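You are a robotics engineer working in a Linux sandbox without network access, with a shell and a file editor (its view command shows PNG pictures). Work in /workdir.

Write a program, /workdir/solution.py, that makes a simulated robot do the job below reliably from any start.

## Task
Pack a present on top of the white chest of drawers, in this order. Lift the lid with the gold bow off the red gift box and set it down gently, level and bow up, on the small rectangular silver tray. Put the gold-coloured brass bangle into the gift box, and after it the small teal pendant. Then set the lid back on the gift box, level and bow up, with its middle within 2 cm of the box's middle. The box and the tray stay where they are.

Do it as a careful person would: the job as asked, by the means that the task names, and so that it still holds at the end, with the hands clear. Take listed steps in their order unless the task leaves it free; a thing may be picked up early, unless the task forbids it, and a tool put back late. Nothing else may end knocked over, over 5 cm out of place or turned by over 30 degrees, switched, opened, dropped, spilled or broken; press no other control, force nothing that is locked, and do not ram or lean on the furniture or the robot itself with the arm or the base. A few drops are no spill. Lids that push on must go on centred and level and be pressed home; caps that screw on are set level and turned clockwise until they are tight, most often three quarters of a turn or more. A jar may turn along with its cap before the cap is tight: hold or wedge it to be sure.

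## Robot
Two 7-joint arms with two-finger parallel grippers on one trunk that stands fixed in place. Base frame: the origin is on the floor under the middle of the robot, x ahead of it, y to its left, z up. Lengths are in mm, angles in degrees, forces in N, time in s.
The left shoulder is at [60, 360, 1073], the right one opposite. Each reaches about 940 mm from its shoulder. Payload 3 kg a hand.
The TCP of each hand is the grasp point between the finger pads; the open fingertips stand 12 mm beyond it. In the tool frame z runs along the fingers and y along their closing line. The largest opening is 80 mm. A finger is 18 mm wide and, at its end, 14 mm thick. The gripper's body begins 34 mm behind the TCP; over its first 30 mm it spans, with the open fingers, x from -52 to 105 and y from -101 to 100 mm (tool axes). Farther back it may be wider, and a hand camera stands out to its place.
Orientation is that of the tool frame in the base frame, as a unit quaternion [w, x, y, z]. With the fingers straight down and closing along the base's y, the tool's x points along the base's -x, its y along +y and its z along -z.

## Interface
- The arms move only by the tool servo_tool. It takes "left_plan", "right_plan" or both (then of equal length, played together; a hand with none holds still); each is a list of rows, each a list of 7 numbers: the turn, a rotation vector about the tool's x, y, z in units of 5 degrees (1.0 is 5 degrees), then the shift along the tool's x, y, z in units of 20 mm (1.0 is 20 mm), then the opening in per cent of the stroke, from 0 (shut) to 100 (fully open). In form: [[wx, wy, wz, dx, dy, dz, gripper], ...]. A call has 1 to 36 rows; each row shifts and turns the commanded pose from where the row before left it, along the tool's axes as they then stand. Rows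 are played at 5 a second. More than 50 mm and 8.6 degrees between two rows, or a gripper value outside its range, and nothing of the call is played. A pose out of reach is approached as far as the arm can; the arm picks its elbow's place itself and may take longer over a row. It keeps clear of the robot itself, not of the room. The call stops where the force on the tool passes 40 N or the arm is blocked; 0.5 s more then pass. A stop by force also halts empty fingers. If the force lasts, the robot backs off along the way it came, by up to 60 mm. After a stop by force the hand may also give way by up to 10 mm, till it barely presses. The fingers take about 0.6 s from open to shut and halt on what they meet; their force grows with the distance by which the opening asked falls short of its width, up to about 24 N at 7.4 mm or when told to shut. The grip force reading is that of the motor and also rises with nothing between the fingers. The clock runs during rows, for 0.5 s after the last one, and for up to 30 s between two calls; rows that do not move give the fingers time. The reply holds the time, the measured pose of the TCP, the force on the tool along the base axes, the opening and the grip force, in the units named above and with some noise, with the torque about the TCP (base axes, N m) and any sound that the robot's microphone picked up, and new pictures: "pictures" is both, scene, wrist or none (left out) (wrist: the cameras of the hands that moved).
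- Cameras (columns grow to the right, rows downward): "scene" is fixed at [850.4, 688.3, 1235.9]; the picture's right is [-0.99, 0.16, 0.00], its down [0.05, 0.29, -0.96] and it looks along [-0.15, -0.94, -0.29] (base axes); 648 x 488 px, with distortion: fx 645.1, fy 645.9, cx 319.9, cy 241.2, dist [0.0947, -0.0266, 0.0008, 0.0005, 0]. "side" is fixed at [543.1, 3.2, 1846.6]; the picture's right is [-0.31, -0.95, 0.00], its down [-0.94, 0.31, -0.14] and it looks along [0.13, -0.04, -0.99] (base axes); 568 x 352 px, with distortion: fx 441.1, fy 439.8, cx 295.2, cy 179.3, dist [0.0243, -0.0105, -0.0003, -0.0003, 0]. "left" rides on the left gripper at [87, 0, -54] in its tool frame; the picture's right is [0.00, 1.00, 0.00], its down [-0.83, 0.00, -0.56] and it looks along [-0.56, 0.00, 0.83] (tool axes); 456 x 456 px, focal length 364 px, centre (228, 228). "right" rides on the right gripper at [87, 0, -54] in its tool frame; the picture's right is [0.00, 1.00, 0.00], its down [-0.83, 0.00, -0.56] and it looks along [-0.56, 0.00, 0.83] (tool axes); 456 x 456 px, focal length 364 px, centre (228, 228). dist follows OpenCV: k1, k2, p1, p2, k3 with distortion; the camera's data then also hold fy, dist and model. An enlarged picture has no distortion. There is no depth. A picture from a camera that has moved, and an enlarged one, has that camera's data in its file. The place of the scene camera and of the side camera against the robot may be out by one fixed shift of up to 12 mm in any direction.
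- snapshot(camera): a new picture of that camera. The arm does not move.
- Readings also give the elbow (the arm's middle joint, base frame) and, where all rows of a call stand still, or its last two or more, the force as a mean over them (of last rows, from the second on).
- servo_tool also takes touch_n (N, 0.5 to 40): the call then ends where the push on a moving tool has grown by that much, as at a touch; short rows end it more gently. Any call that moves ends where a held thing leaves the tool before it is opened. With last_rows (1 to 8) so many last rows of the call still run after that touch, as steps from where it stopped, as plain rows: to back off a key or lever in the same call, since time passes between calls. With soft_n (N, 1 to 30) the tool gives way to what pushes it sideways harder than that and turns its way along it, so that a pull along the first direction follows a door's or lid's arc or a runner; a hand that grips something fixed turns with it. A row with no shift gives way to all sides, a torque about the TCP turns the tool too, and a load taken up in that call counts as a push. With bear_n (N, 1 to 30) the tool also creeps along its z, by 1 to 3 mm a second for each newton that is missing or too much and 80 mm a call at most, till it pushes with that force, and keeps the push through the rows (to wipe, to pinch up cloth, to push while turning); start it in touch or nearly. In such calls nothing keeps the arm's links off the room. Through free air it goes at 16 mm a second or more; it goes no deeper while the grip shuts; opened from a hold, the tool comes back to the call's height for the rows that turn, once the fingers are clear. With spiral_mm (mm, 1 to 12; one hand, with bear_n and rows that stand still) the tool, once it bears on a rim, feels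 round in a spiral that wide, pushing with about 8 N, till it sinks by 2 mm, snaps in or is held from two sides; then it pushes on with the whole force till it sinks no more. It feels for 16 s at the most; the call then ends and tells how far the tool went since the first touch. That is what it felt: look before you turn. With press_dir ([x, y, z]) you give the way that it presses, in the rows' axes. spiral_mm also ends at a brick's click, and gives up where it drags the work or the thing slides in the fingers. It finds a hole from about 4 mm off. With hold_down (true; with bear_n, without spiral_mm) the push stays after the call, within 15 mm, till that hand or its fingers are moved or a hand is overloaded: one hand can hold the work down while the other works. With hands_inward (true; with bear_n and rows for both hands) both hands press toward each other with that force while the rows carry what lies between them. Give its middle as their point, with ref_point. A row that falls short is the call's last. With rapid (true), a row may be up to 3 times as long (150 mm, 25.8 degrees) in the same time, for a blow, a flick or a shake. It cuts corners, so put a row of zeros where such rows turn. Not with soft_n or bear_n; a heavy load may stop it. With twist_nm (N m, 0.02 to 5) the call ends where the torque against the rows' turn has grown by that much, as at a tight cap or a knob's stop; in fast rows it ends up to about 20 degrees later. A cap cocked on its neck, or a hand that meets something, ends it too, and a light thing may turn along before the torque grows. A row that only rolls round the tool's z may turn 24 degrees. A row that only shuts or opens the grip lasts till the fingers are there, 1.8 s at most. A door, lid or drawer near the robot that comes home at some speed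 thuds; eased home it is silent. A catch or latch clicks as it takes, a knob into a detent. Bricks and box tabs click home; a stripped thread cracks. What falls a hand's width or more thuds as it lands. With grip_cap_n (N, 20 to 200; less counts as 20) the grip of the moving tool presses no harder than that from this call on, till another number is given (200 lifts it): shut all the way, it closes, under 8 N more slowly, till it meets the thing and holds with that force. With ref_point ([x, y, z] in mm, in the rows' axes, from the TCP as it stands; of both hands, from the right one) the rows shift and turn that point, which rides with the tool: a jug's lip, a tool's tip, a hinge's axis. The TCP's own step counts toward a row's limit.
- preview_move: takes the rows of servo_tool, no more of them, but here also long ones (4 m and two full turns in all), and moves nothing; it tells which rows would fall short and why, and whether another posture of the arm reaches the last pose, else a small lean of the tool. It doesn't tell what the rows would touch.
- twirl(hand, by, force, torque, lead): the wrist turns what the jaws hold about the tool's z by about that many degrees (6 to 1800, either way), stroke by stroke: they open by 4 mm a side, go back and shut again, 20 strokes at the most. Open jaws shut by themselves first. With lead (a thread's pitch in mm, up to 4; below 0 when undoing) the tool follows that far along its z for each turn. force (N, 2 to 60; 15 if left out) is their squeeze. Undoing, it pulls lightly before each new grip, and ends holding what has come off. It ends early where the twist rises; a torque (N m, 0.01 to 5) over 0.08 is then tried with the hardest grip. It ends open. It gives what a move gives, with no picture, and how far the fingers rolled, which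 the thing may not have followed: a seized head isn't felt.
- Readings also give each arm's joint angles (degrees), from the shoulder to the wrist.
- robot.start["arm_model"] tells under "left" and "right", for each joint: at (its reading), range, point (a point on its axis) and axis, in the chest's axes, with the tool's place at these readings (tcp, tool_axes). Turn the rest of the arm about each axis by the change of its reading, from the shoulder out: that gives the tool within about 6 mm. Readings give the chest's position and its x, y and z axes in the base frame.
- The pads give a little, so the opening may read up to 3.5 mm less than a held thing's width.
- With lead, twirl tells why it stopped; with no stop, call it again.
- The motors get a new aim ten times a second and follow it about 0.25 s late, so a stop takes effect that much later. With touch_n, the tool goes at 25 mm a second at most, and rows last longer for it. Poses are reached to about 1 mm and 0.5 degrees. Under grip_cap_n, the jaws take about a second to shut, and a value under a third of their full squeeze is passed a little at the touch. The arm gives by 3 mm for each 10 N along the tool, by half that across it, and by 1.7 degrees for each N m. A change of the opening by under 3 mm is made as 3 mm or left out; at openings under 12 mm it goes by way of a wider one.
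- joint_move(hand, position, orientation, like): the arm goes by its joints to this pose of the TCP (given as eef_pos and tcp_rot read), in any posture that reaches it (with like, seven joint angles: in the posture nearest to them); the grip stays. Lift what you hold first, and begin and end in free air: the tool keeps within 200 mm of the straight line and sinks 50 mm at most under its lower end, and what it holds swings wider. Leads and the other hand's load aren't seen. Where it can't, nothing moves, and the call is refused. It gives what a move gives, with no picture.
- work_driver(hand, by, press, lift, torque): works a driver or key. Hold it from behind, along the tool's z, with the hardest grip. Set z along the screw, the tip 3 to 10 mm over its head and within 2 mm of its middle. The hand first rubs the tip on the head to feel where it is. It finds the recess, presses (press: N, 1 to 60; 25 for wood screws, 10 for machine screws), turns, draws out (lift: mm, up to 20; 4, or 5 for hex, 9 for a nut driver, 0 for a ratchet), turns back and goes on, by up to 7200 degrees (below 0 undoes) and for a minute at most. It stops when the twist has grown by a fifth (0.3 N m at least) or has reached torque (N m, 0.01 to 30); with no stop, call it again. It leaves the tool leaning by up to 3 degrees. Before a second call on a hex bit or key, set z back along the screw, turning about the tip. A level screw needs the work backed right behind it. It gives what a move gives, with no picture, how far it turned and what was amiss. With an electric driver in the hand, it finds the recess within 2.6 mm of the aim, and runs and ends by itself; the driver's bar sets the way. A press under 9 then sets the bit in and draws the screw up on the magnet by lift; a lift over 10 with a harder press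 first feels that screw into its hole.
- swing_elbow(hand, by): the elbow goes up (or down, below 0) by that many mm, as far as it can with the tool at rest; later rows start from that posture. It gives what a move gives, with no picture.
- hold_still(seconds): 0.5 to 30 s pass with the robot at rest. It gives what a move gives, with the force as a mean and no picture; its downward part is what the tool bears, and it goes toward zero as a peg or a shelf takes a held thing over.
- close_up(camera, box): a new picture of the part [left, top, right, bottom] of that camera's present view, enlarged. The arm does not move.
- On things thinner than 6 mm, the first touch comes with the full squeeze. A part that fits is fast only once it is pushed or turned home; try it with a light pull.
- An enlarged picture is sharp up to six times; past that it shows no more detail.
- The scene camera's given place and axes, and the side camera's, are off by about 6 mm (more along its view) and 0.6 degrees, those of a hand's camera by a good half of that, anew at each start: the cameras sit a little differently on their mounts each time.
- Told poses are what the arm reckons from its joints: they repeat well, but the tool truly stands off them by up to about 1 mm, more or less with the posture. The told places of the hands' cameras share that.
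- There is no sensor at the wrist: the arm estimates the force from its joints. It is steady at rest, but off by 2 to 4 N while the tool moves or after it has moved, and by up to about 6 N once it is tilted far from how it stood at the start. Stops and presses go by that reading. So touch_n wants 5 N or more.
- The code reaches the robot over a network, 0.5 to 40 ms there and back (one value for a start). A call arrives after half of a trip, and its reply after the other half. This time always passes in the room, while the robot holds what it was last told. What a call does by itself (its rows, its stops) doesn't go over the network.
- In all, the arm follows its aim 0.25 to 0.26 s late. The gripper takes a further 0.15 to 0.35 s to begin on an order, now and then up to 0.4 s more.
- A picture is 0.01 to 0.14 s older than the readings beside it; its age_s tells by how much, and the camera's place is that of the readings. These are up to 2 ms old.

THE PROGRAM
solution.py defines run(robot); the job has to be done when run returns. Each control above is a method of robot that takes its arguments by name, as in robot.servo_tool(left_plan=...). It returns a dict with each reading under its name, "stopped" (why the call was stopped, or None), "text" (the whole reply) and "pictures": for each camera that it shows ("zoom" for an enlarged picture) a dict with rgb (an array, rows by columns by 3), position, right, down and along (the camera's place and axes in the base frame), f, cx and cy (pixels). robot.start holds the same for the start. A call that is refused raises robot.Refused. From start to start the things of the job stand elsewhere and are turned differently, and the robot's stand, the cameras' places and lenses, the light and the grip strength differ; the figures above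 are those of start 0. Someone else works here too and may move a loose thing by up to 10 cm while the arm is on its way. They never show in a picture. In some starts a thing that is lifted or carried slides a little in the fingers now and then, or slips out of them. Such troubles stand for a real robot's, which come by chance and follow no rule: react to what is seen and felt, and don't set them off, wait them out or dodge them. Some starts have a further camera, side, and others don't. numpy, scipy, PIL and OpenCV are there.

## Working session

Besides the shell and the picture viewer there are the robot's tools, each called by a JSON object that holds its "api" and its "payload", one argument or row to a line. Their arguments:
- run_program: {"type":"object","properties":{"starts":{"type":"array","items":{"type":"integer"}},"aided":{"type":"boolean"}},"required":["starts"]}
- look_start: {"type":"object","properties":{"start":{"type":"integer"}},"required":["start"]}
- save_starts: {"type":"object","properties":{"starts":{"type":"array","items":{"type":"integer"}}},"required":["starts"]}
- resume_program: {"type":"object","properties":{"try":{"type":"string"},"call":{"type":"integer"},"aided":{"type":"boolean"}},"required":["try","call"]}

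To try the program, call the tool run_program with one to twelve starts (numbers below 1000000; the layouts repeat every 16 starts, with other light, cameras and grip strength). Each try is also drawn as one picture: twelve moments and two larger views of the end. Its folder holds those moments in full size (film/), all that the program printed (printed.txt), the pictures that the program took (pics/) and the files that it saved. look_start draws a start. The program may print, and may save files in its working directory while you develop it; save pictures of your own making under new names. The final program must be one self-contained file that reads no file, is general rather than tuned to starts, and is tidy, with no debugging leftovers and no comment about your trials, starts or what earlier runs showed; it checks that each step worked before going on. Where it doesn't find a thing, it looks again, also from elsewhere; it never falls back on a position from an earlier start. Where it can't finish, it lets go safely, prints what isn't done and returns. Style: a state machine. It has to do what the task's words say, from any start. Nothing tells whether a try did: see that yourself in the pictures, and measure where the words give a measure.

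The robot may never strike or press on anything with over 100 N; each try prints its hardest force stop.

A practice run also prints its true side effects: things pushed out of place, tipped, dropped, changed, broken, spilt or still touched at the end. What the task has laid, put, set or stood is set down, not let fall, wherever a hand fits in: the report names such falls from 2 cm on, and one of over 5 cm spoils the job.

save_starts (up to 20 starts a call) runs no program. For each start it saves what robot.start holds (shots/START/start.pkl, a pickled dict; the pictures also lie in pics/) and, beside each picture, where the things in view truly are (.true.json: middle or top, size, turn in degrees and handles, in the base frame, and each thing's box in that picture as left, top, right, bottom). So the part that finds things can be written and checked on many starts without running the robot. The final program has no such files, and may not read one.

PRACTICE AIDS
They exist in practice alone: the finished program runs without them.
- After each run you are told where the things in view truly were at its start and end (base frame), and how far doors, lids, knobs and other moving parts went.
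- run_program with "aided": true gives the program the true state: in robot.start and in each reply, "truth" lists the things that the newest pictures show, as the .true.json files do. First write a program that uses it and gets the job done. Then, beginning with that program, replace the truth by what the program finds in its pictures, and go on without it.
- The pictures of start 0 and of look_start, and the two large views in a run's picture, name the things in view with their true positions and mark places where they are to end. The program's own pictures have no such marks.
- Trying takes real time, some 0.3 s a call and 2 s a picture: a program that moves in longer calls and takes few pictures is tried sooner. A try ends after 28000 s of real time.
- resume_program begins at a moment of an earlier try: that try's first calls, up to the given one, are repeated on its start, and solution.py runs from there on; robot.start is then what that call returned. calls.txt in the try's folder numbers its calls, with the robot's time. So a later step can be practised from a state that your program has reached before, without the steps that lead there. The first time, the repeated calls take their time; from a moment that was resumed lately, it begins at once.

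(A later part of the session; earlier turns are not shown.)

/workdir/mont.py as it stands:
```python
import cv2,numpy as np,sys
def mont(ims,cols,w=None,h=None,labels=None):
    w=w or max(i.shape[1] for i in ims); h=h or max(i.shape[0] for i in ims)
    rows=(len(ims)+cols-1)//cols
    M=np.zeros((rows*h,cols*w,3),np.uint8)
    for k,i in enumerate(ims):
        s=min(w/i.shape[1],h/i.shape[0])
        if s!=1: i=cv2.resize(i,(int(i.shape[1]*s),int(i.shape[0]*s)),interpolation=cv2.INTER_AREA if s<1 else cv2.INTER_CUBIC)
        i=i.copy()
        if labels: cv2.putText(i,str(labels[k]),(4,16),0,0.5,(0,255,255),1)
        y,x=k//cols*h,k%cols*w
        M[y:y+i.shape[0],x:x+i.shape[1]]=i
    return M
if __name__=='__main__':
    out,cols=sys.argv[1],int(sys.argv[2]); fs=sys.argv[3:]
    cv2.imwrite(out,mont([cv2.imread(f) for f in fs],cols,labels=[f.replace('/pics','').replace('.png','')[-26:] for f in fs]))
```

```bash
cd /workdir && cat src/c_arm.py src/d_hand.py src/e_room.py
```

```text
# ---------------------------------------------------------------- the arms' shape and reach

def beads(a, b, radius, spacing):
    """Spheres (x, y, z, radius) along a line."""
    a, b = np.array([*a, radius], float), np.array([*b, radius], float)
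    return np.linspace(a, b, int(np.linalg.norm(a - b) / spacing) + 2)


def hand_spheres():
    """The gripper's body, the block and the camera beside it, and the flange."""
    parts = [beads((x, -92, z), (x, 92, z), 10, 9)
             for x, z in ((-10, -44), (10, -44), (-16, -62), (16, -62), (-20, -82), (20, -82))]
    parts += [beads((x, -25, z), (x, 25, z), 3, 6) for x in (-49, -35) for z in (-47, -64, -81)]
    parts += [beads((0, -70, -100), (0, 70, -100), 33, 20), beads((0, 0, -120), (0, 0, -160), 46, 20),
              beads((0, -62, -128), (0, 62, -128), 38, 20), beads((30, 0, -94), (85, 0, -72), 8, 9),
              beads((92, -5, -66), (92, 5, -66), 20, 10)]
    return np.vstack(parts)


def finger_spheres(opening):
    profile = [(2, 10), (12, 10), (12, -5), (24, -23), (24, -34)]
    one = np.vstack([beads((x, a[0], a[1]), (x, b[0], b[1]), 2, 4)
                     for a, b in zip(profile, profile[1:]) for x in (-7.5, 7.5)])
    one[:, 1] += opening / 2
    return np.vstack([one, one * [1, -1, 1, 1]])


HAND_SPHERES = hand_spheres()


class Arm:
    """One arm's kinematics, from the model that the robot gives of itself."""

    def __init__(self, hand, start):
        model = start["arm_model"][hand]
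        chest = Pose(start["chest position"], np.array(start["chest axes"], float).T)
        self.hand = hand
        self.zero = np.array(model["at"], float)
        self.low, self.high = np.array(model["range"], float).T
        self.points = chest(np.array(model["point"], float))
        self.axes = np.array(model["axis"], float) @ chest.R.T
        self.axes /= np.linalg.norm(self.axes, axis=1, keepdims=True)
        self.tool = chest @ Pose(model["tcp"], Rotation.from_matrix(
            np.array(model["tool_axes"], float).T).as_matrix())
        self.shoulder = self.points[0]
        self.forearm, self.wrist = self._link_spheres()

    def _link_spheres(self):
        """Forearm and wrist at the model's own joint angles. The forearm bows to the inner side."""
        centre, back = self.points[5], -self.tool.R[:, 2]
        along = self.axes[4] * np.sign(self.axes[4] @ (centre - self.points[3]))
        inner = np.cross(along, back)
        inner *= SIDE[self.hand] / np.linalg.norm(inner)
        forearm = np.vstack([
            beads(centre + 45 * inner, centre + 66 * inner, 53, 20),
            beads(centre + 90 * inner - 30 * along, centre + 85 * inner - 130 * along, 40, 25),
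            beads(centre + 55 * inner - 170 * along, centre + 25 * inner - 205 * along, 45, 25),
            beads(centre - 230 * along, centre - 330 * along, 58, 35)])
        top = self.points[6] + back * ((centre - self.points[6]) @ back)
        wrist = np.vstack([beads(centre - 15 * inner, centre + 20 * inner, 50, 20),
                           beads(centre - 12 * inner, top - 12 * inner, 48, 25),
                           beads(top - 40 * back, top + 50 * back, 48, 25)])
        return forearm, wrist

    def links(self, q):
        """How each link has moved from where the model has it."""
        moves, move = [], Pose(np.zeros(3))
        for point, axis, angle in zip(self.points, self.axes, q - self.zero):
            R = turn(axis * angle)
            move = move @ Pose(point - R @ point, R)
            moves.append(move)
        return moves

    def solve(self, q, goal, rounds=25):
        """The joint angles nearest to q that put the tool at goal, or None."""
        q = np.array(q, float)
        if np.linalg.norm(goal.p - self.shoulder) > 980:
            return None
        for _ in range(rounds):
            moves = self.links(q)
            tool = moves[-1] @ self.tool
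            twist = cv2.Rodrigues(goal.R @ tool.R.T)[0].ravel()
            error = np.concatenate([goal.p - tool.p, 300 * twist])
            if np.linalg.norm(error) < 0.5:
                return q if self.slack(q) > 0 else None
            axes = np.array([m.R @ a for m, a in zip(moves, self.axes)])
            points = np.array([m(p) for m, p in zip(moves, self.points)])
            J = np.vstack([np.cross(axes, tool.p - points).T, 300 * axes.T])
            step = np.degrees(J.T @ np.linalg.solve(J @ J.T + 20 * np.eye(6), error))
            q += step * min(1.0, 25 / np.abs(step).max())
        return None

    def slack(self, q):
        """How far the nearest joint is from its end, the stretched elbow counting as one."""
        return min(np.min(q - self.low) - 8, np.min(self.high - q) - 8, q[3] - 36)

    def spheres(self, q):
        moves = self.links(q)
        return np.vstack([placed(moves[4], self.forearm), placed(moves[5], self.wrist)])


def placed(pose, spheres):
    return np.column_stack([pose(spheres[:, :3]), spheres[:, 3]])


# ---------------------------------------------------------------- moving a hand

FAST, CAREFUL, SLOW = (40.0, 8.0), (20.0, 5.0), (7.0, 2.0)


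class Setback(Exception):
    """A move was cut short, or there is no clear way for it."""


class Hand:
    """One arm with its gripper and its camera."""

    def __init__(self, robot, name):
        self.robot, self.name = robot, name
        self.arm = Arm(name, robot.start)
        self.mount = MOUNT
        self.asked = STROKE
        self.read(robot.start)
        self.first_view = View(robot.start["pictures"][name], self.pose, self.opening)

    def read(self, reply):
        w, x, y, z = reply[self.name + "_tcp_rot"]
        self.pose = Pose(reply[self.name + "_eef_pos"], Rotation.from_quat([x, y, z, w]).as_matrix())
        self.joints = np.array(reply[self.name + "_joint angles"], float)
        self.opening = float(reply[self.name + "_opening"])

    def play(self, poses, **options):
        """Goes through the poses, one row each, and gives the last reply."""
        rows = []
        for a, b in zip([self.pose] + poses, poses):
            step = a.inverse() @ b
            rows.append([float(v) for v in (*turn_of(step.R) / 5, *step.p / 20, 100 * self.asked / STROKE)])
        for first in range(0, len(rows), 36):
            reply = self.robot.servo_tool(**{self.name + "_plan": rows[first:first + 36]}, **options)
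            self.read(reply)
            if reply["stopped"]:
                break
        return reply

    def move(self, goal, pace=FAST):
        reply = self.play(self.pose.steps_to(goal, *pace))
        if reply["stopped"]:
            raise Setback(reply["stopped"])

    def lower(self, goal, beyond=0.0):
        """Feels its way to goal and up to `beyond` lower, slowly at the end. Tells whether it touched."""
        end = goal.moved(-UP * beyond)
        near = goal.moved(UP * min(5.0, self.pose.p[2] - goal.p[2]))
        poses = self.pose.steps_to(near, 5.0, 2.0) + near.steps_to(end, 2.0, 2.0)
        return bool(self.play(poses, touch_n=6.0)["stopped"])

    def rise(self, by):
        self.move(self.pose.moved(UP * by), SLOW)

    def set_fingers(self, opening):
        self.asked = float(np.clip(opening, 0, STROKE))
        self.play([self.pose] * 2)

    def look(self):
        picture = self.play([self.pose], pictures="wrist")["pictures"][self.name]
        return View(picture, self.pose, self.opening, self.mount)


# ---------------------------------------------------------------- the room

def find_top(views):
    """The x of the top's front edge and the y of its middle, from where its white ends."""
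    total = sum(view.plan((view.light - view.mask["thing"]).clip(0, 1) * view.free, TOP) for view in views)
    seen = sum(view.plan(view.free, TOP) for view in views)
    white = np.ma.masked_where(seen < 0.5, total / np.maximum(seen, 0.5))
    ahead = (white[4:] - white[:-4])[:120, np.abs(PLAN_Y) < 320].filled(0).mean(1)
    row = 2 + int(np.argmax(ahead))
    across = (white[:, 4:] - white[:, :-4])[row + 4:row + 60].filled(0).mean(0)
    width = int(TOP_WIDTH / CELL)
    across = ndimage.uniform_filter1d(across, 5)
    column = 2 + int(np.argmax(across[:-width] - across[width:]))
    return float(PLAN_X[row]), float(PLAN_Y[column] + TOP_WIDTH / 2)


def silhouettes(view, front, known):
    """The convex outlines of what stands in a view behind the front edge, but for the known bodies."""
    mask = ((view.mask["thing"] * view.free) > 0.5).astype(np.uint8)
    blank(mask, view.project(corners((front - 150, front), (-700, 700), (TOP,))), 4)
    for points in known:
        blank(mask, view.project(points), 5)
    filled = np.zeros_like(mask)
    for contour in cv2.findContours(mask, cv2.RETR_EXTERNAL, cv2.CHAIN_APPROX_SIMPLE)[0]:
        cv2.fillConvexPoly(filled, cv2.convexHull(contour), 1)
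    return filled


def clutter_heights(views, allowed, known):
    """For each cell of the plan, how high something stands there, leaving out the known bodies.

    A column rises while no view sees the white top through it. A wide thing would so seem tall: it is
    cut off well over the height at which it makes up most of its outline in the views.
    """
    filled = [silhouettes(view, PLAN_X[allowed.any(1)][0], known) for view in views]
    free = [(view.free > 0.9).astype(np.uint8) for view in views]
    left = [mask & seen for mask, seen in zip(filled, free)]
    column, heights, rise = allowed > 0, np.zeros(allowed.shape), 4.0
    levels, gains = np.arange(0.0, 200.0, rise), []
    for z in TOP + levels:
        seen = np.array([view.plan(mask, z) for view, mask in zip(views, free)])
        full = np.array([view.plan(mask, z) for view, mask in zip(views, filled)])
        column &= np.all(full >= seen, 0) & (np.any(seen, 0) | (z > TOP))
        solid = cv2.morphologyEx(column.astype(np.uint8), cv2.MORPH_OPEN, band(0, 8).astype(np.uint8))
        if z == TOP:
            labels, count = ndimage.label(solid)
        heights += rise * solid
        gain = sum(view.plan(mask, z) & solid for view, mask in zip(views, left))
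        gains.append(ndimage.sum(gain, labels, np.arange(count + 1)))
        for view, mask in zip(views, left):
            mask &= 1 - cv2.warpPerspective(solid, view.plan_to_picture(z), mask.shape[::-1])
    explained = np.cumsum(gains[1:], 0)
    enough = levels[1 + np.argmax(explained >= 0.6 * explained[-1], 0)]
    wide = np.bincount(labels.ravel()) * CELL ** 2 > 4000
    return np.minimum(heights, np.where(wide, 2 * enough + 4, np.inf)[labels])


def block(half_x, half_y, low, high):
    """Points that fill a cuboid."""
    return corners(*(np.linspace(a, b, int((b - a) / 5) + 2)
                     for a, b in ((-half_x, half_x), (-half_y, half_y), (low, high))))


BODIES = {
    "lid": np.vstack([block(LID_HALF, LID_HALF, 0, LID_HEIGHT),
                      block(LID_HALF, 9, LID_HEIGHT, KNOT_TOP) @ turn(UP * LOOP_TURN).T]),
    "box": block(BOX_HALF, BOX_HALF, 0, BOX_HEIGHT),
    "tray": block(*TRAY_HALF, 0, TRAY_HEIGHT),
    "bangle": np.vstack([circle(RING_OUTSIDE, z) for z in (0, RING_HEIGHT / 2, RING_HEIGHT)]),
    "pendant": np.vstack([circle(DISC_RADIUS, 0, 16), circle(DISC_RADIUS, DISC_HEIGHT, 16), EYE]),
}
SYMMETRY = {"lid": 180.0, "box": 90.0, "tray": 180.0, "bangle": 0.1, "pendant": 360.0}


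class Scene:
    """What is known of the top: where it is, the poses of the things, and the clutter on it."""

    def __init__(self, views):
        self.front, self.middle = find_top(views)
        self.on_top = np.outer((PLAN_X > self.front) & (PLAN_X < self.front + TOP_DEPTH),
                               np.abs(PLAN_Y - self.middle) < TOP_WIDTH / 2).astype(np.float32)
        self.poses, self.face_down = {}, False
        self.clutter = np.zeros((0, 3))

    def map_clutter(self, views):
        heights = clutter_heights(views, self.on_top, [pose(BODIES[name]) for name, pose in self.poses.items()])
        rows, columns, levels = np.nonzero(heights[::2, ::2, None] >= np.arange(4.0, 204.0, 4.0))
        self.clutter = np.column_stack([PLAN_X[2 * rows], PLAN_Y[2 * columns], TOP + 4.0 * (levels + 1)])

    def with_pose(self, name, pose):
        other = copy(self)
        other.poses = {**self.poses, name: pose}
        return other

    def rest(self, name, place):
        """The height at which a thing lies level at a place."""
        def within(other, half):
            pose = self.poses.get(other)
            return other != name and pose is not None and np.all(np.abs(pose.inverse()(place)[:2]) < half)

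        if name == "lid":
            return TOP + (LID_SEAT if within("box", 15) else TRAY_HEIGHT if within("tray", 30) else 0)
        if name == "box":
            return TOP
        if within("lid", LID_HALF):
            return self.poses["lid"].p[2] + LID_HEIGHT
        return TOP + (BOX_FLOOR if within("box", BOX_INSIDE) or within("tray", TRAY_HALF) else 0)

    def locate(self, name, views, radius=np.inf):
        """Looks for a thing in the views, within radius of where it was, and notes its pose. Gives that or None."""
        old = self.poses.get(name)
        allowed = self.on_top
        if old is not None:
            allowed = allowed * (np.hypot(PLAN_X[:, None] - old.p[0], PLAN_Y - old.p[1]) < radius)
        if not allowed.any():
            return None
        if name == "tray":
            pose = find_tray(views, allowed)
        else:
            pose = find_thing(name, views, allowed, lambda place: self.rest(name, place), old)
        if name == "pendant":
            self.face_down = pose is None
            pose = pose or find_thing("pendant's back", views, allowed, lambda place: self.rest(name, place))
        if pose is not None:
            period, last = SYMMETRY[name], old.yaw if old else 0.0
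            pose = self.poses[name] = pose @ level(0, 0, 0, period * round(wrap(last - pose.yaw) / period))
        return pose

    def holds(self, target, name):
        """Whether a thing, as last seen, is where it belongs on or in its target."""
        if name not in self.poses or target not in self.poses:
            return False
        pose, off = self.poses[name], apart(self.poses[name].p, self.poses[target].p)
        height = pose.p[2] - TOP
        if target == "tray":
            return off < 18 and pose.tilt < 7 and height < TRAY_HEIGHT + 7
        if name == "lid":
            return off < 10 and pose.tilt < 4 and height < LID_SEAT + 6
        if name == "bangle":
            return off < 12 and pose.tilt < 15 and height < BOX_FLOOR + 9
        return off < BOX_INSIDE and height < BOX_HEIGHT - 8

    def tree(self, without):
        bodies = [pose(BODIES[name]) for name, pose in self.poses.items() if name not in without]
        return cKDTree(np.vstack([self.clutter, *bodies, np.zeros((1, 3))]), balanced_tree=False)
```

```bash
cd /workdir && cat src/f_plan.py
```

```text
# ---------------------------------------------------------------- planning

LEANS = (15, 20, 25, 30, 35, 39, 42, 45)
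ROOMY, TIGHT = 14.0, 4.0

# The fingers' opening on the way in, as asked for the grip and as it then reads; the best lean.
Grip = namedtuple("Grip", "entry squeeze width lean")
GRIPS = {"lid": Grip(38.0, 0.0, 17.0, 33), "bangle": Grip(12.0, 44.0, 33.0, 28), "pendant": Grip(37.0, 0.0, 24.6, 18)}
KNOT_GRIP, RING_GRIP, DISC_GRIP, DISC_RELEASE, HOOK_DEPTH = 46.0, 4.5, 1.5, 6.5, 9.0

Station = namedtuple("Station", "score tool joints")


class Space:
    """How clear of everything a hand stays. Its fingers and their load may touch the things in touched."""

    def __init__(self, scene, opening, touched=(), load=None):
        carried = () if load is None else (load[0],)
        self.front = scene.front
        self.for_body, self.for_tips = scene.tree(carried), scene.tree((*carried, *touched))
        self.tips = finger_spheres(opening)
        if load is not None:
            underside = BODIES[load[0]][BODIES[load[0]][:, 2] < 1]
            self.tips = np.vstack([self.tips, np.insert(load[1](underside), 3, 1.0, axis=1)])

    def gap(self, tree, spheres):
        x, _, z, radius = spheres.T
        things = tree.query(spheres[:, :3], distance_upper_bound=radius.max() + 30)[0]
        wall = self.front + TOP_DEPTH - x
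        cabinet = np.hypot(np.maximum(self.front + CABINET_BEHIND_FRONT - x, 0), np.maximum(CABINET_UNDERSIDE - z, 0))
        return np.min(np.minimum.reduce([things, wall, cabinet]) - radius)

    def clearance(self, arm, joints, tool):
        """The least gap, that of the fingers counting double as their place is better known."""
        body = np.vstack([arm.spheres(joints), placed(tool, HAND_SPHERES)])
        return min(30.0, np.min(body[:, 2] - body[:, 3]) - TOP, self.gap(self.for_body, body),
                   2 * self.gap(self.for_tips, placed(tool, self.tips)))

    def along(self, arm, joints, poses, enough=TIGHT):
        """The least clearance on the straight ways between the poses, or the first that is under enough."""
        least = np.inf
        for a, b in zip(poses, poses[1:]):
            for tool in a.steps_to(b, 18, 6):
                joints = arm.solve(joints, tool)
                least = -np.inf if joints is None else min(least, self.clearance(arm, joints, tool))
                if least < enough:
                    return least
        return least

    def rate(self, arm, joints, tool, cost=0.0):
        """A station, scored by its clearance and by how easily the arm stands there; or None."""
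        askew = abs(wrap(tool_heading(tool) - heading_of(tool.p - arm.shoulder)))
        joints = arm.solve(joints, tool) if askew < 85 else None
        gap = -np.inf if joints is None else self.clearance(arm, joints, tool)
        if gap < TIGHT:
            return None
        score = gap - 2 * max(ROOMY - gap, 0) + 0.4 * min(arm.slack(joints), 25) - 0.1 * askew - cost
        return Station(score, tool, joints)

    def best(self, arm, joints, options):
        """The best station among options, which are (tool pose, cost); or None."""
        stations = filter(None, (self.rate(arm, joints, tool, cost) for tool, cost in options))
        return max(stations, key=lambda station: station.score, default=None)

    def route(self, arm, joints, start, goal):
        """The lowest and straightest roomy way to goal as a list of poses, else the clearest, else None."""
        wanted = min(ROOMY, self.clearance(arm, joints, start) - 1)
        base = min(max(start.p[2], goal.p[2]), TOP + 110)
        ways = []
        for rise, out, back in product((0, 12, 25, 45, 70, 110), (0, 80, 170), (0, 80, 170)):
            z = base + rise
            way = [start, start.at_height(max(z, start.p[2]))]
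            way += [end.at_height(z).moved([-shift, 0, 0]) for end, shift in ((start, out), (goal, back)) if shift]
            way += [goal.at_height(max(z, goal.p[2])), goal]
            way = way[:1] + [b for a, b in zip(way, way[1:]) if b is goal or np.linalg.norm(a.p - b.p) > 1]
            ways.append((6 * rise + sum(np.linalg.norm(a.p - b.p) for a, b in zip(way, way[1:])), way))
        best, best_gap = None, min(TIGHT, wanted)
        for _, way in sorted(ways, key=lambda item: item[0]):
            gap = self.along(arm, joints, way, best_gap + 1 if best else best_gap)
            if gap >= best_gap + bool(best):
                best, best_gap = way[1:], gap
                if gap >= wanted:
                    break
        return best


def tool_heading(tool):
    return heading_of(tool.R[:, 1]) + 90.0


def tip_depth(lean):
    """How far the fingertips reach under the TCP."""
    return FINGER_HALF * np.sin(np.radians(lean)) + FINGER_TIP * np.cos(np.radians(lean))


def grips(name, lean):
    """Tool poses in a thing's frame, with their costs: they hold the lid by its knot, the bangle from
    inside, and the pendant by its rim, clear of its eye."""
    axes, spins = leaning(0, lean), np.arange(0, 360, 7.5)
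    if name == "lid":
        place, costs = UP * KNOT_GRIP - 4.5 * axes[:, 2], {LOOP_TURN / 2: 0, LOOP_TURN / 2 + 180: 0}
    elif name == "bangle":
        place, costs = (-2, 0, RING_GRIP + tip_depth(lean)), dict.fromkeys(spins, 0)
    else:
        place = (0, 0, DISC_GRIP + tip_depth(lean))
        costs = {spin: max(abs(wrap(spin, 180)) - 35, 0) ** 2 / 40 for spin in spins}
    return [(level(0, 0, 0, spin) @ Pose(place, axes), cost) for spin, cost in costs.items()]


def seats(scene, name, target):
    """The poses in which a thing may be let go at its target, with their costs."""
    if target == "tray":
        # Turned against the tray, the lid bridges the tray's rims and lies level.
        base, height = "tray", TRAY_HEIGHT
        costs = {yaw: abs(yaw % 90 - 45) / 10 for yaw in range(0, 360, 5) if 20 <= yaw % 90 <= 70}
    elif name == "lid":
        base, height, costs = "box", LID_SEAT, dict.fromkeys(range(0, 360, 90), 0)
    elif name == "bangle":
        base, height, costs = "box", BOX_FLOOR, dict.fromkeys(np.arange(0, 360, 7.5), 0)
    else:
        base, height, costs = "bangle", BOX_FLOOR + DISC_RELEASE, dict.fromkeys(range(0, 360, 10), 0)
    pose = scene.poses[base]
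    return [(level(*pose.p[:2], TOP + height, pose.yaw + yaw), cost) for yaw, cost in costs.items()]


def vantages(tool, back, rise):
    """Tool poses behind and over tool from which to look at its place, with their costs."""
    return [(tool.moved(UP * (rise + more) - (back - less) * toward(tool_heading(tool))), 0.3 * more + 0.4 * less)
            for more in (0, 12, 25, 40, 60) for less in (0, 15, 30)]


def touched_at(target):
    return (target, "bangle", "pendant") if target == "box" else (target,)


def beneath(scene, name):
    """The thing and what it lies on or in."""
    return [other for other, pose in scene.poses.items()
            if other == name or other in ("box", "tray") and apart(pose.p, scene.poses[name].p) < 30]


def best_place(scene, arm, joints, name, held, target):
    """The best station at which to let go of a thing that has the pose held in the tool's frame."""
    space = Space(scene, GRIPS[name].width, touched_at(target), (name, held))
    return space.best(arm, joints, [(seat @ held.inverse(), cost) for seat, cost in seats(scene, name, target)])


# A hand, its pose in the thing's frame and its opening on the way in; for a drag, the shift.
Plan = namedtuple("Plan", "score hand grip opening shift")


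def best_transfer(scene, hands, name, target, busy=None):
    """The hand and grip that best take a thing from where it lies to its target, or None."""
    space, pose = Space(scene, GRIPS[name].entry, beneath(scene, name)), scene.poses[name]
    options = []
    for hand, lean in product(hands, LEANS):
        pick = space.best(hand.arm, hand.joints, [(pose @ grip, cost) for grip, cost in grips(name, lean)])
        if pick:
            options.append((pick, hand, 4 * (hand is busy) - 0.3 * abs(lean - GRIPS[name].lean)))
    best = None
    for pick, hand, bonus in sorted(options, key=lambda option: -option[0].score - option[2]):
        if best and best.score >= pick.score + bonus:
            break
        grip = pose.inverse() @ pick.tool
        place = best_place(scene, hand.arm, pick.joints, name, grip.inverse(), target)
        if place and not (best and best.score >= place.score + bonus):
            best = Plan(min(pick.score, place.score) + bonus, hand, grip, GRIPS[name].entry, None)
    return best


def best_drag(scene, hands):
    """How to draw a bangle that is out of reach nearer with one or both fingertips hooked into it."""
    ring, options = scene.poses["bangle"], []
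    for opening, aside, reach in ((0.0, 0, 24), (STROKE, 47, 26.5), (STROKE, -47, 26.5)):
        space = Space(scene, opening, ["bangle"])
        for hand, lean in product(hands, LEANS[3:]):
            c, s, _ = toward(lean)
            heel = FINGER_TIP * s - FINGER_HALF * c - HOOK_DEPTH * s / c
            hook = Pose((-reach - heel, aside, RING_HEIGHT - HOOK_DEPTH + tip_depth(lean)), leaning(0, lean))
            station = space.best(hand.arm, hand.joints, [(level(*ring.p, h) @ hook, 0) for h in range(-70, 60, 5)])
            if station:
                options.append((station, hand, opening))
    best = None
    for station, hand, opening in sorted(options, key=lambda option: -option[0].score)[:6]:
        space = Space(scene, opening, load=("bangle", station.tool.inverse() @ ring))
        for swerve, length in product((0, -25, 25), (65, 100)):
            shift = -length * toward(tool_heading(station.tool) + swerve)
            gap = space.along(hand.arm, station.joints, [station.tool, station.tool.moved(shift)])
            after = gap >= TIGHT and best_transfer(scene.with_pose("bangle", ring.moved(shift)), [hand], "bangle", "box")
            if after:
                plan = Plan(0.7 * min(station.score, 2 * gap) + 0.3 * after.score,
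                            hand, ring.inverse() @ station.tool, opening, shift)
                best = best if best and best.score >= plan.score else plan
        if best:
            break
    return best
```

```bash
cd /workdir && cat src/g_job.py; cat rec.py build.sh dev.py
```

```text
# ---------------------------------------------------------------- the job

STEPS = (("lid", "tray"), ("bangle", "box"), ("pendant", "box"), ("lid", "box"))
STEP_NAMES = ("the lid onto the tray", "the bangle into the box", "the pendant into the box", "the lid onto the box")
MOST_TRIES, MOST_STATES = 10, 250
CARRY_HEIGHT = TOP + BOX_HEIGHT + 8.0
HOVER = 26.0


def parked(hand):
    return Pose([560, SIDE[hand.name] * 450, TOP + 290], leaning(0, 35))


def survey_poses(hand):
    return [Pose([650, SIDE[hand.name] * y, TOP + 385], leaning(0, 45)) for y in (450, 260, 70)]


class Packer:
    """The state machine. Each state is a method that gives the next state, or None at the end."""

    def __init__(self, robot):
        self.robot = robot
        self.hands = [Hand(robot, name) for name in HANDS]
        self.hand = None        # the hand that is out over the top
        self.scene = None
        self.step = self.tries = self.searches = self.misses = 0
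        self.plan = None
        self.held = None        # the pose of the thing in the hand, in the tool's frame
        self.taken_from = None

    @property
    def name(self):
        return STEPS[self.step][0]

    @property
    def target(self):
        return STEPS[self.step][1]

    def run(self):
        state = self.unfold
        for _ in range(MOST_STATES):
            try:
                state = state()
            except (Setback, self.robot.Refused) as why:
                print("Setback:", why)
                state = self.recover
            if state is None:
                return
        self.give_up()

    # ------------------------------------------------------------ states

    def unfold(self):
        """Turns both cameras to the far side, outward round, and finds where they truly sit."""
        for hand in self.hands:
            side = SIDE[hand.name]
            hand.move(Pose([580, side * 300, TOP + 320], leaning(90 * side, 0)))
            hand.move(Pose([600, side * 380, TOP + 340], leaning(0, 15)))
        return self.survey

    def survey(self):
        """Pictures the whole top from above and finds the things and the clutter on it."""
        self.use(None)
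        views = []
        for hand in self.hands:
            own = []
            hand.set_fingers(STROKE)
            for pose in survey_poses(hand):
                hand.move(pose)
                own.append(hand.look())
            hand.move(parked(hand))
            if self.scene is None:
                hand.mount = calibrate([hand.first_view, *own])
            views += own
        scene = self.scene = self.scene or Scene(views)
        if "box" in scene.poses and not scene.holds("box", "lid"):
            scene.locate("box", views, 150)
        for name in ("tray", "lid", "bangle", "pendant"):
            covered = name == "tray" and scene.holds("tray", "lid") or name != "lid" and scene.holds("box", name)
            if not covered and not scene.locate(name, views):
                scene.poses.pop(name, None)
        self.note_closed_box()
        scene.map_clutter(views)
        return self.choose

    def choose(self):
        """Picks the step that is due, and a hand and grip for it."""
        scene, step = self.scene, self.due_step()
        if step == len(STEPS):
            return self.finish
        if step != self.step:
            self.step, self.tries, self.searches = step, 0, 0
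        self.tries += 1
        if self.tries > MOST_TRIES:
            return self.give_up
        if self.name not in scene.poses or self.target not in scene.poses:
            return self.search
        self.plan = best_transfer(scene, self.hands, self.name, self.target, self.hand)
        if self.name == "bangle" and (self.plan is None or self.plan.score < 0):
            drag = best_drag(scene, self.hands)
            if drag and (self.plan is None or drag.score > self.plan.score + 12):
                self.plan = drag
        if self.plan is None:
            print("No clear way to take the", self.name)
            self.tries += 3
            return self.survey
        return self.approach

    def approach(self):
        """Looks at the thing from near by, and again from right over it."""
        self.use(self.plan.hand)
        self.hand.set_fingers(self.plan.opening)
        for close in (False, True):
            before = self.scene.poses[self.name]
            tool = before @ self.plan.grip
            if close:
                self.travel(tool.moved(UP * HOVER), beneath(self.scene, self.name))
            else:
                self.travel_to_best(vantages(tool, 45, 55))
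            closed = self.scene.holds("box", "lid")
            pose = self.scene.locate(self.name, [self.hand.look()], 140)
            if pose is None:
                return self.search
            if closed and self.step == 0:
                self.scene.poses["box"] = level(*pose.p[:2], TOP, pose.yaw)
            if apart(pose.p, before.p) > 12 or np.linalg.norm(turn_of(pose.R @ before.R.T)) > 16:
                return self.choose
        return self.grasp if self.plan.shift is None else self.draw_nearer

    def draw_nearer(self):
        """Hooks a fingertip into the bangle and slides it to where it can be gripped."""
        self.reach_down()
        self.hand.move(self.hand.pose.moved(self.plan.shift), SLOW)
        self.hand.move(self.hand.pose.moved(-3 * self.plan.shift / np.linalg.norm(self.plan.shift)), SLOW)
        self.scene.poses["bangle"] = self.scene.poses["bangle"].moved(self.plan.shift)
        self.hand.rise(HOVER)
        return self.choose

    def grasp(self):
        """Grips the thing and lifts it just clear of the box's rim."""
        hand, pose, grip = self.hand, self.scene.poses[self.name], GRIPS[self.name]
        self.reach_down()
        hand.set_fingers(grip.squeeze)
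        if not -4 < hand.opening - grip.width < (10 if self.name == "pendant" else 5):
            hand.set_fingers(grip.entry)
            raise Setback(f"the fingers missed the {self.name}")
        self.taken_from = pose
        self.held, self.misses = hand.pose.inverse() @ pose, 0
        hand.rise(max(CARRY_HEIGHT - pose.p[2], 15.0))
        return self.carry if self.still_held(hand.look()) else self.recover

    def carry(self):
        """Brings the thing to just short of its target, and looks at both."""
        place = self.placement()
        if place is None or self.misses > 4:
            return self.put_back
        before = self.scene.poses[self.target]
        thing = place.tool @ self.held
        back, rise = (100 if self.name == "lid" else 85), CARRY_HEIGHT - thing.p[2] + 14 * min(self.misses, 2)
        self.travel_to_best(vantages(place.tool, back + 12 * self.misses, rise))
        view = self.hand.look()
        if not self.still_held(view):
            return self.recover
        view.hide((self.hand.pose @ self.held)(BODIES[self.name]))
        pose = self.scene.locate(self.target, [view], 140)
        if pose is None or apart(pose.p, before.p) > 15:
            self.misses += 1
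            return self.carry
        for name in ("bangle", "pendant")[:self.step - 1]:
            self.follow_box(name, before, view)
        return self.set_down

    def set_down(self):
        """Lowers the thing onto its seat, and lets go only if it got there."""
        hand = self.hand
        for close in (False, True):
            place = self.placement()
            if place is None:
                return self.put_back
            over = place.tool.moved(UP * (CARRY_HEIGHT - (place.tool @ self.held).p[2]))
            if close:
                hand.move(over, SLOW)
            else:
                self.travel(over, touched_at(self.target))
                if not self.still_held(hand.look()):
                    return self.recover
        hand.lower(place.tool, 0.0 if self.name == "pendant" else 5.0)
        if hand.pose.p[2] - place.tool.p[2] > (5.0 if self.name == "lid" else 9.0):
            self.misses += 1
            raise Setback(f"the {self.name} stopped short of its seat")
        self.let_go()
        return self.check

    def check(self):
        """Looks whether the thing lies where it was put."""
        self.travel_to_best(vantages(self.hand.pose, 45, 20))
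        view, box = self.hand.look(), self.scene.poses["box"]
        if self.name != "lid" and self.scene.locate("box", [view], 30) and self.name == "pendant":
            self.follow_box("bangle", box, view)
        return self.choose if self.scene.locate(self.name, [view], 140) else self.search

    def put_back(self):
        """Returns the thing to where it came from, so as to look at everything anew."""
        self.return_thing()
        return self.survey

    def recover(self):
        """After a setback: gets clear, and goes on with the thing in the hand or looks for it."""
        self.tries += 1
        if self.scene is None or self.tries > MOST_TRIES + 4:
            return self.give_up
        if self.hand is None:
            return self.survey
        hand = self.hand
        if self.held is not None and self.still_held(hand.look()):
            hand.rise(max(CARRY_HEIGHT - (hand.pose @ self.held).p[2], 3.0))
            self.misses += 1
            return self.carry
        if self.held is not None:
            print("Lost the", self.name)
            self.scene.poses[self.name] = level(*(hand.pose @ self.held).p[:2], TOP)
            self.held = None
            hand.set_fingers(GRIPS[self.name].entry)
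        hand.rise(float(np.clip(TOP + 95 - hand.pose.p[2], 0, 70)))
        return self.search

    def search(self):
        """Looks for a missing thing: where it was, then from above, then closely all over the top."""
        scene = self.scene
        name = self.name if self.target in scene.poses or self.name not in scene.poses else self.target
        self.searches += 1
        if name in scene.poses and self.peer(name, scene.poses[name].p):
            self.searches = 0
            return self.choose
        if self.searches == 1:
            return self.survey
        places = [scene.poses[other].p for other in ("box", "tray") if other in scene.poses]
        places += [np.array([scene.front + x, scene.middle + y, TOP])
                   for y in (0, -170, 170, -340, 340) for x in (90, 230, 370)]
        scene.poses.pop(name, None)
        if any(self.peer(name, place) for place in places):
            self.searches = 0
            self.note_closed_box()
            return self.choose
        print("Can't find the", name)
        return self.give_up

    def finish(self):
        self.use(None)
        print("The present is packed.")

    def give_up(self):
        """Sets down what is held, withdraws and tells what is left."""
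        for action in (self.return_thing, self.let_go, lambda: self.use(None)):
            try:
                action()
            except (Setback, self.robot.Refused) as why:
                print("Setback:", why)
        print("Not done:", "; ".join(STEP_NAMES[self.step:]))

    # ------------------------------------------------------------ what the states share

    def due_step(self):
        """The first step whose result is not there. The lid's stay on the tray counts once it was seen."""
        holds = self.scene.holds
        if self.step == 0 and not holds("tray", "lid"):
            return 0
        due = next((k for k in (1, 2, 3) if not holds(STEPS[k][1], STEPS[k][0])), len(STEPS))
        return 0 if due < 3 and holds("box", "lid") else due

    def note_closed_box(self):
        """At the outset the box is hidden under its lid."""
        poses = self.scene.poses
        if "box" not in poses and "lid" in poses:
            poses["box"] = level(*poses["lid"].p[:2], TOP, poses["lid"].yaw)
            poses["lid"] = poses["box"].moved(UP * LID_SEAT)

    def follow_box(self, name, box_before, view):
        """Moves a packed thing along with the box, and takes its pose from the view if it shows there."""
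        poses = self.scene.poses
        poses[name] = poses[name].moved(poses["box"].p - box_before.p)
        self.scene.locate(name, [view], 25)

    def use(self, hand):
        """Parks the hand that is out, unless it is the one wanted."""
        if self.hand not in (None, hand):
            self.travel(parked(self.hand))
        self.hand = hand

    def space(self, touched=()):
        return Space(self.scene, self.hand.opening, touched, self.held and (self.name, self.held))

    def travel(self, goal, touched=()):
        hand = self.hand
        way = self.space(touched).route(hand.arm, hand.joints, hand.pose, goal)
        if way is None:
            raise Setback("no clear way")
        for pose in way:
            hand.move(pose, FAST if self.held is None else CAREFUL)

    def travel_to_best(self, options):
        station = self.space().best(self.hand.arm, self.hand.joints, options)
        if station is None:
            raise Setback("no clear place to look from")
        self.travel(station.tool)

    def peer(self, name, place):
        """Looks closely at a place with the hand that gets there best. Tells whether the thing showed."""
        space, stations = Space(self.scene, STROKE), []
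        for hand in self.hands:
            bearing = heading_of(place - hand.arm.shoulder)
            options = [(Pose([*place[:2], TOP + height] - back * toward(bearing + swerve), leaning(bearing + swerve, lean)),
                        0.2 * (110 - height) + 0.2 * abs(back - 40) - 8 * (hand is self.hand))
                       for swerve, lean, height, back in product((0, -25), (30, 40), (110, 90), (40, 90))]
            stations.append((space.best(hand.arm, hand.joints, options), hand))
        station, hand = max(stations, key=lambda item: item[0].score if item[0] else -np.inf)
        if station is None:
            return False
        self.use(hand)
        self.travel(station.tool)
        hand.set_fingers(STROKE)
        return self.scene.locate(name, [hand.look()]) is not None

    def reach_down(self):
        """Lowers the fingers to the planned grip. For the flat pendant they feel for the surface under it."""
        hand, tool = self.hand, self.scene.poses[self.name] @ self.plan.grip
        hand.move(tool.at_height(hand.pose.p[2]), SLOW)
        touched = hand.lower(tool, 7.0 if self.name == "pendant" else 0.0)
        if hand.pose.p[2] - tool.p[2] > 2.5:
            raise Setback(f"the fingers met something over the {self.name}")
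        if touched:
            hand.rise(DISC_GRIP)

    def still_held(self, view):
        """Whether the thing shows in the fingers; notes how it sits there now."""
        hand = self.hand
        looks = "pendant's back" if self.name == "pendant" and self.scene.face_down else self.name
        spread = (4, 4, 1, 0.02, 0.02, 0.02) if self.name == "pendant" else (4, 4, 4, 4, 4, 5)
        if abs(hand.opening - hand.asked) < 4:
            return False
        pose, share, _ = fit_thing(looks, hand.pose @ self.held, [view], spread)
        if share < 0.6:
            wide = fit_thing(looks, pose, [view], LOOKS[looks].spread, (30, 22, 16, 12, 8, 5, 3, 2, 2))
            pose, share, _ = max((pose, share, 0), wide, key=lambda fit: fit[1])
        if share > 0.35:
            self.held = hand.pose.inverse() @ pose
        return True

    def placement(self):
        return best_place(self.scene, self.hand.arm, self.hand.joints, self.name, self.held, self.target)

    def return_thing(self):
        if self.held is not None:
            tool = self.taken_from @ self.held.inverse()
            self.travel(tool.moved(UP * max(CARRY_HEIGHT - self.taken_from.p[2], 10)), ("box", "tray"))
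            self.hand.lower(tool, 5.0)
            self.let_go()

    def let_go(self):
        """Frees the thing and lifts the fingers off it. Inside the bangle they have little room to open."""
        if self.held is None:
            return
        hand = self.hand
        self.scene.poses[self.name], self.held = hand.pose @ self.held, None
        if self.name == "pendant":
            hand.set_fingers(hand.opening + 5)
            hand.rise(3.0)
            hand.set_fingers(15.0)
        else:
            hand.set_fingers(GRIPS[self.name].entry)
        hand.rise(HOVER + 6)


def run(robot):
    Packer(robot).run()


import builtins as _b, traceback as _tb, time as _t
_LOG = open("trace.txt", "w")


def _note(*a):
    _b.print(*a, file=_LOG, flush=True)


def print(*a):
    _note("PRINT", *a)
    _b.print(*a)


class _Recorder:
    def __init__(self, robot):
        self._r, self.start, self.Refused = robot, robot.start, robot.Refused
        self.log = [("start", {}, robot.start)]

    def __getattr__(self, name):
        def call(**kw):
            reply = getattr(self._r, name)(**kw)
            self.log.append((name, kw, reply))
            h = "left" if "left_plan" in kw else "right"
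            _note("      #%d %s t=%.0f n=%d %s op %.1f F%s q%s %s%s" % (
                len(self.log) - 1, h[0], reply["time_s"], len(kw[h + "_plan"]), reply[h + "_eef_pos"], reply[h + "_opening"],
                [round(x) for x in reply[h + "_ft_force"]], [round(x) for x in reply[h + "_joint angles"]],
                "PIC " if reply.get("pictures") else "", "STOP " + reply["stopped"] if reply["stopped"] else ""))
            if reply.get("truth") and reply.get("pictures"):
                _note("        truth", [(t["name"].split()[-1], t.get("centre"), t.get("yaw"), t.get("foot_top_z")) for t in reply["truth"]
                                 if t["name"] in ("box lid", "gift box", "brass bangle", "teal resin pendant")])
            return reply
        return call


def _wrap(cls, name, after):
    f = getattr(cls, name)

    def g(self, *a, **k):
        if after is None:
            _note("STATE", name, self.step)
        r = f(self, *a, **k)
        if after:
            _note("   ", name, after(self, a, r))
        return r
    setattr(cls, name, g)


for _n in "survey choose approach draw_nearer grasp carry set_down check put_back recover search finish give_up".split():
    _wrap(Packer, _n, None)
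_fits = []
_fit0 = fit_thing


def fit_thing(*a):
    r = _fit0(*a)
    _fits.append(r)
    return r


def _last(n=2):
    out = "nfit %d " % len(_fits) + " | ".join("%s %.2f %.2f" % f for f in _fits[-n:])
    _fits.clear()
    return out


_wrap(Scene, "locate", lambda s, a, r: "%s -> %s   %s" % (a[0], r, _last()))
_wrap(Packer, "still_held", lambda s, a, r: "%s held %s   %s" % (r, s.held.p.round(1), _last()))
_bt = best_transfer


def best_transfer(scene, hands, name, *a):
    r = _bt(scene, hands, name, *a)
    t = r and scene.poses[name] @ r.grip
    _note("    plan", name, r and "%s score %.0f lean %.0f head %.0f" % (r.hand.name, r.score, 180 - t.tilt, wrap(tool_heading(t))))
    return r


def run(robot):
    import pickle
    r = _Recorder(robot)
    p = Packer(r)
    try:
        p.run()
    except Exception:
        _note(_tb.format_exc())
        raise
    finally:
        pickle.dump(r.log, open("log.pkl", "wb"))
#!/bin/bash
cd /workdir
if [ "$1" = final ]; then cat src/*.py > solution.py; else cat src/*.py rec.py > solution.py; fi
python3 -m py_compile solution.py && wc -l solution.py
import pickle,time,sys,glob
from mont import mont
exec(''.join(open(f).read() for f in sorted(glob.glob('src/*.py'))))
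def pose_of(r,h):
    w,x,y,z=r[h+'_tcp_rot']; return Pose(r[h+'_eef_pos'],Rotation.from_quat([x,y,z,w]).as_matrix())
def load(run):
    L=pickle.load(open(run+'/log.pkl','rb')); out=[]
    for i,(n,kw,r) in enumerate(L):
        for h in HANDS:
            if h in r.get('pictures',{}):
                v=View(r['pictures'][h],pose_of(r,h),r[h+'_opening']); v.hand=h; v.rgb=r['pictures'][h]['rgb']; v.call=i
                v.truth={t['name']:t for t in r.get('truth',[])}; out.append(v)
    return L,out
def survey(run):
    L,V=load(run); M={}
    for h in HANDS:
        M[h]=calibrate([v for v in V if v.hand==h][:4])
        for v in V:
            if v.hand==h: v.aim(M[h])
    T={}
    for v in V[:8]: T.update(v.truth)
    return L,V,M,T
RUNS=['runs/006_start16']+sorted(glob.glob('runs/007_*'))
TN={'lid':'box lid','bangle':'brass bangle','pendant':'teal resin pendant','box':'gift box','tray':'silver tray'}
```

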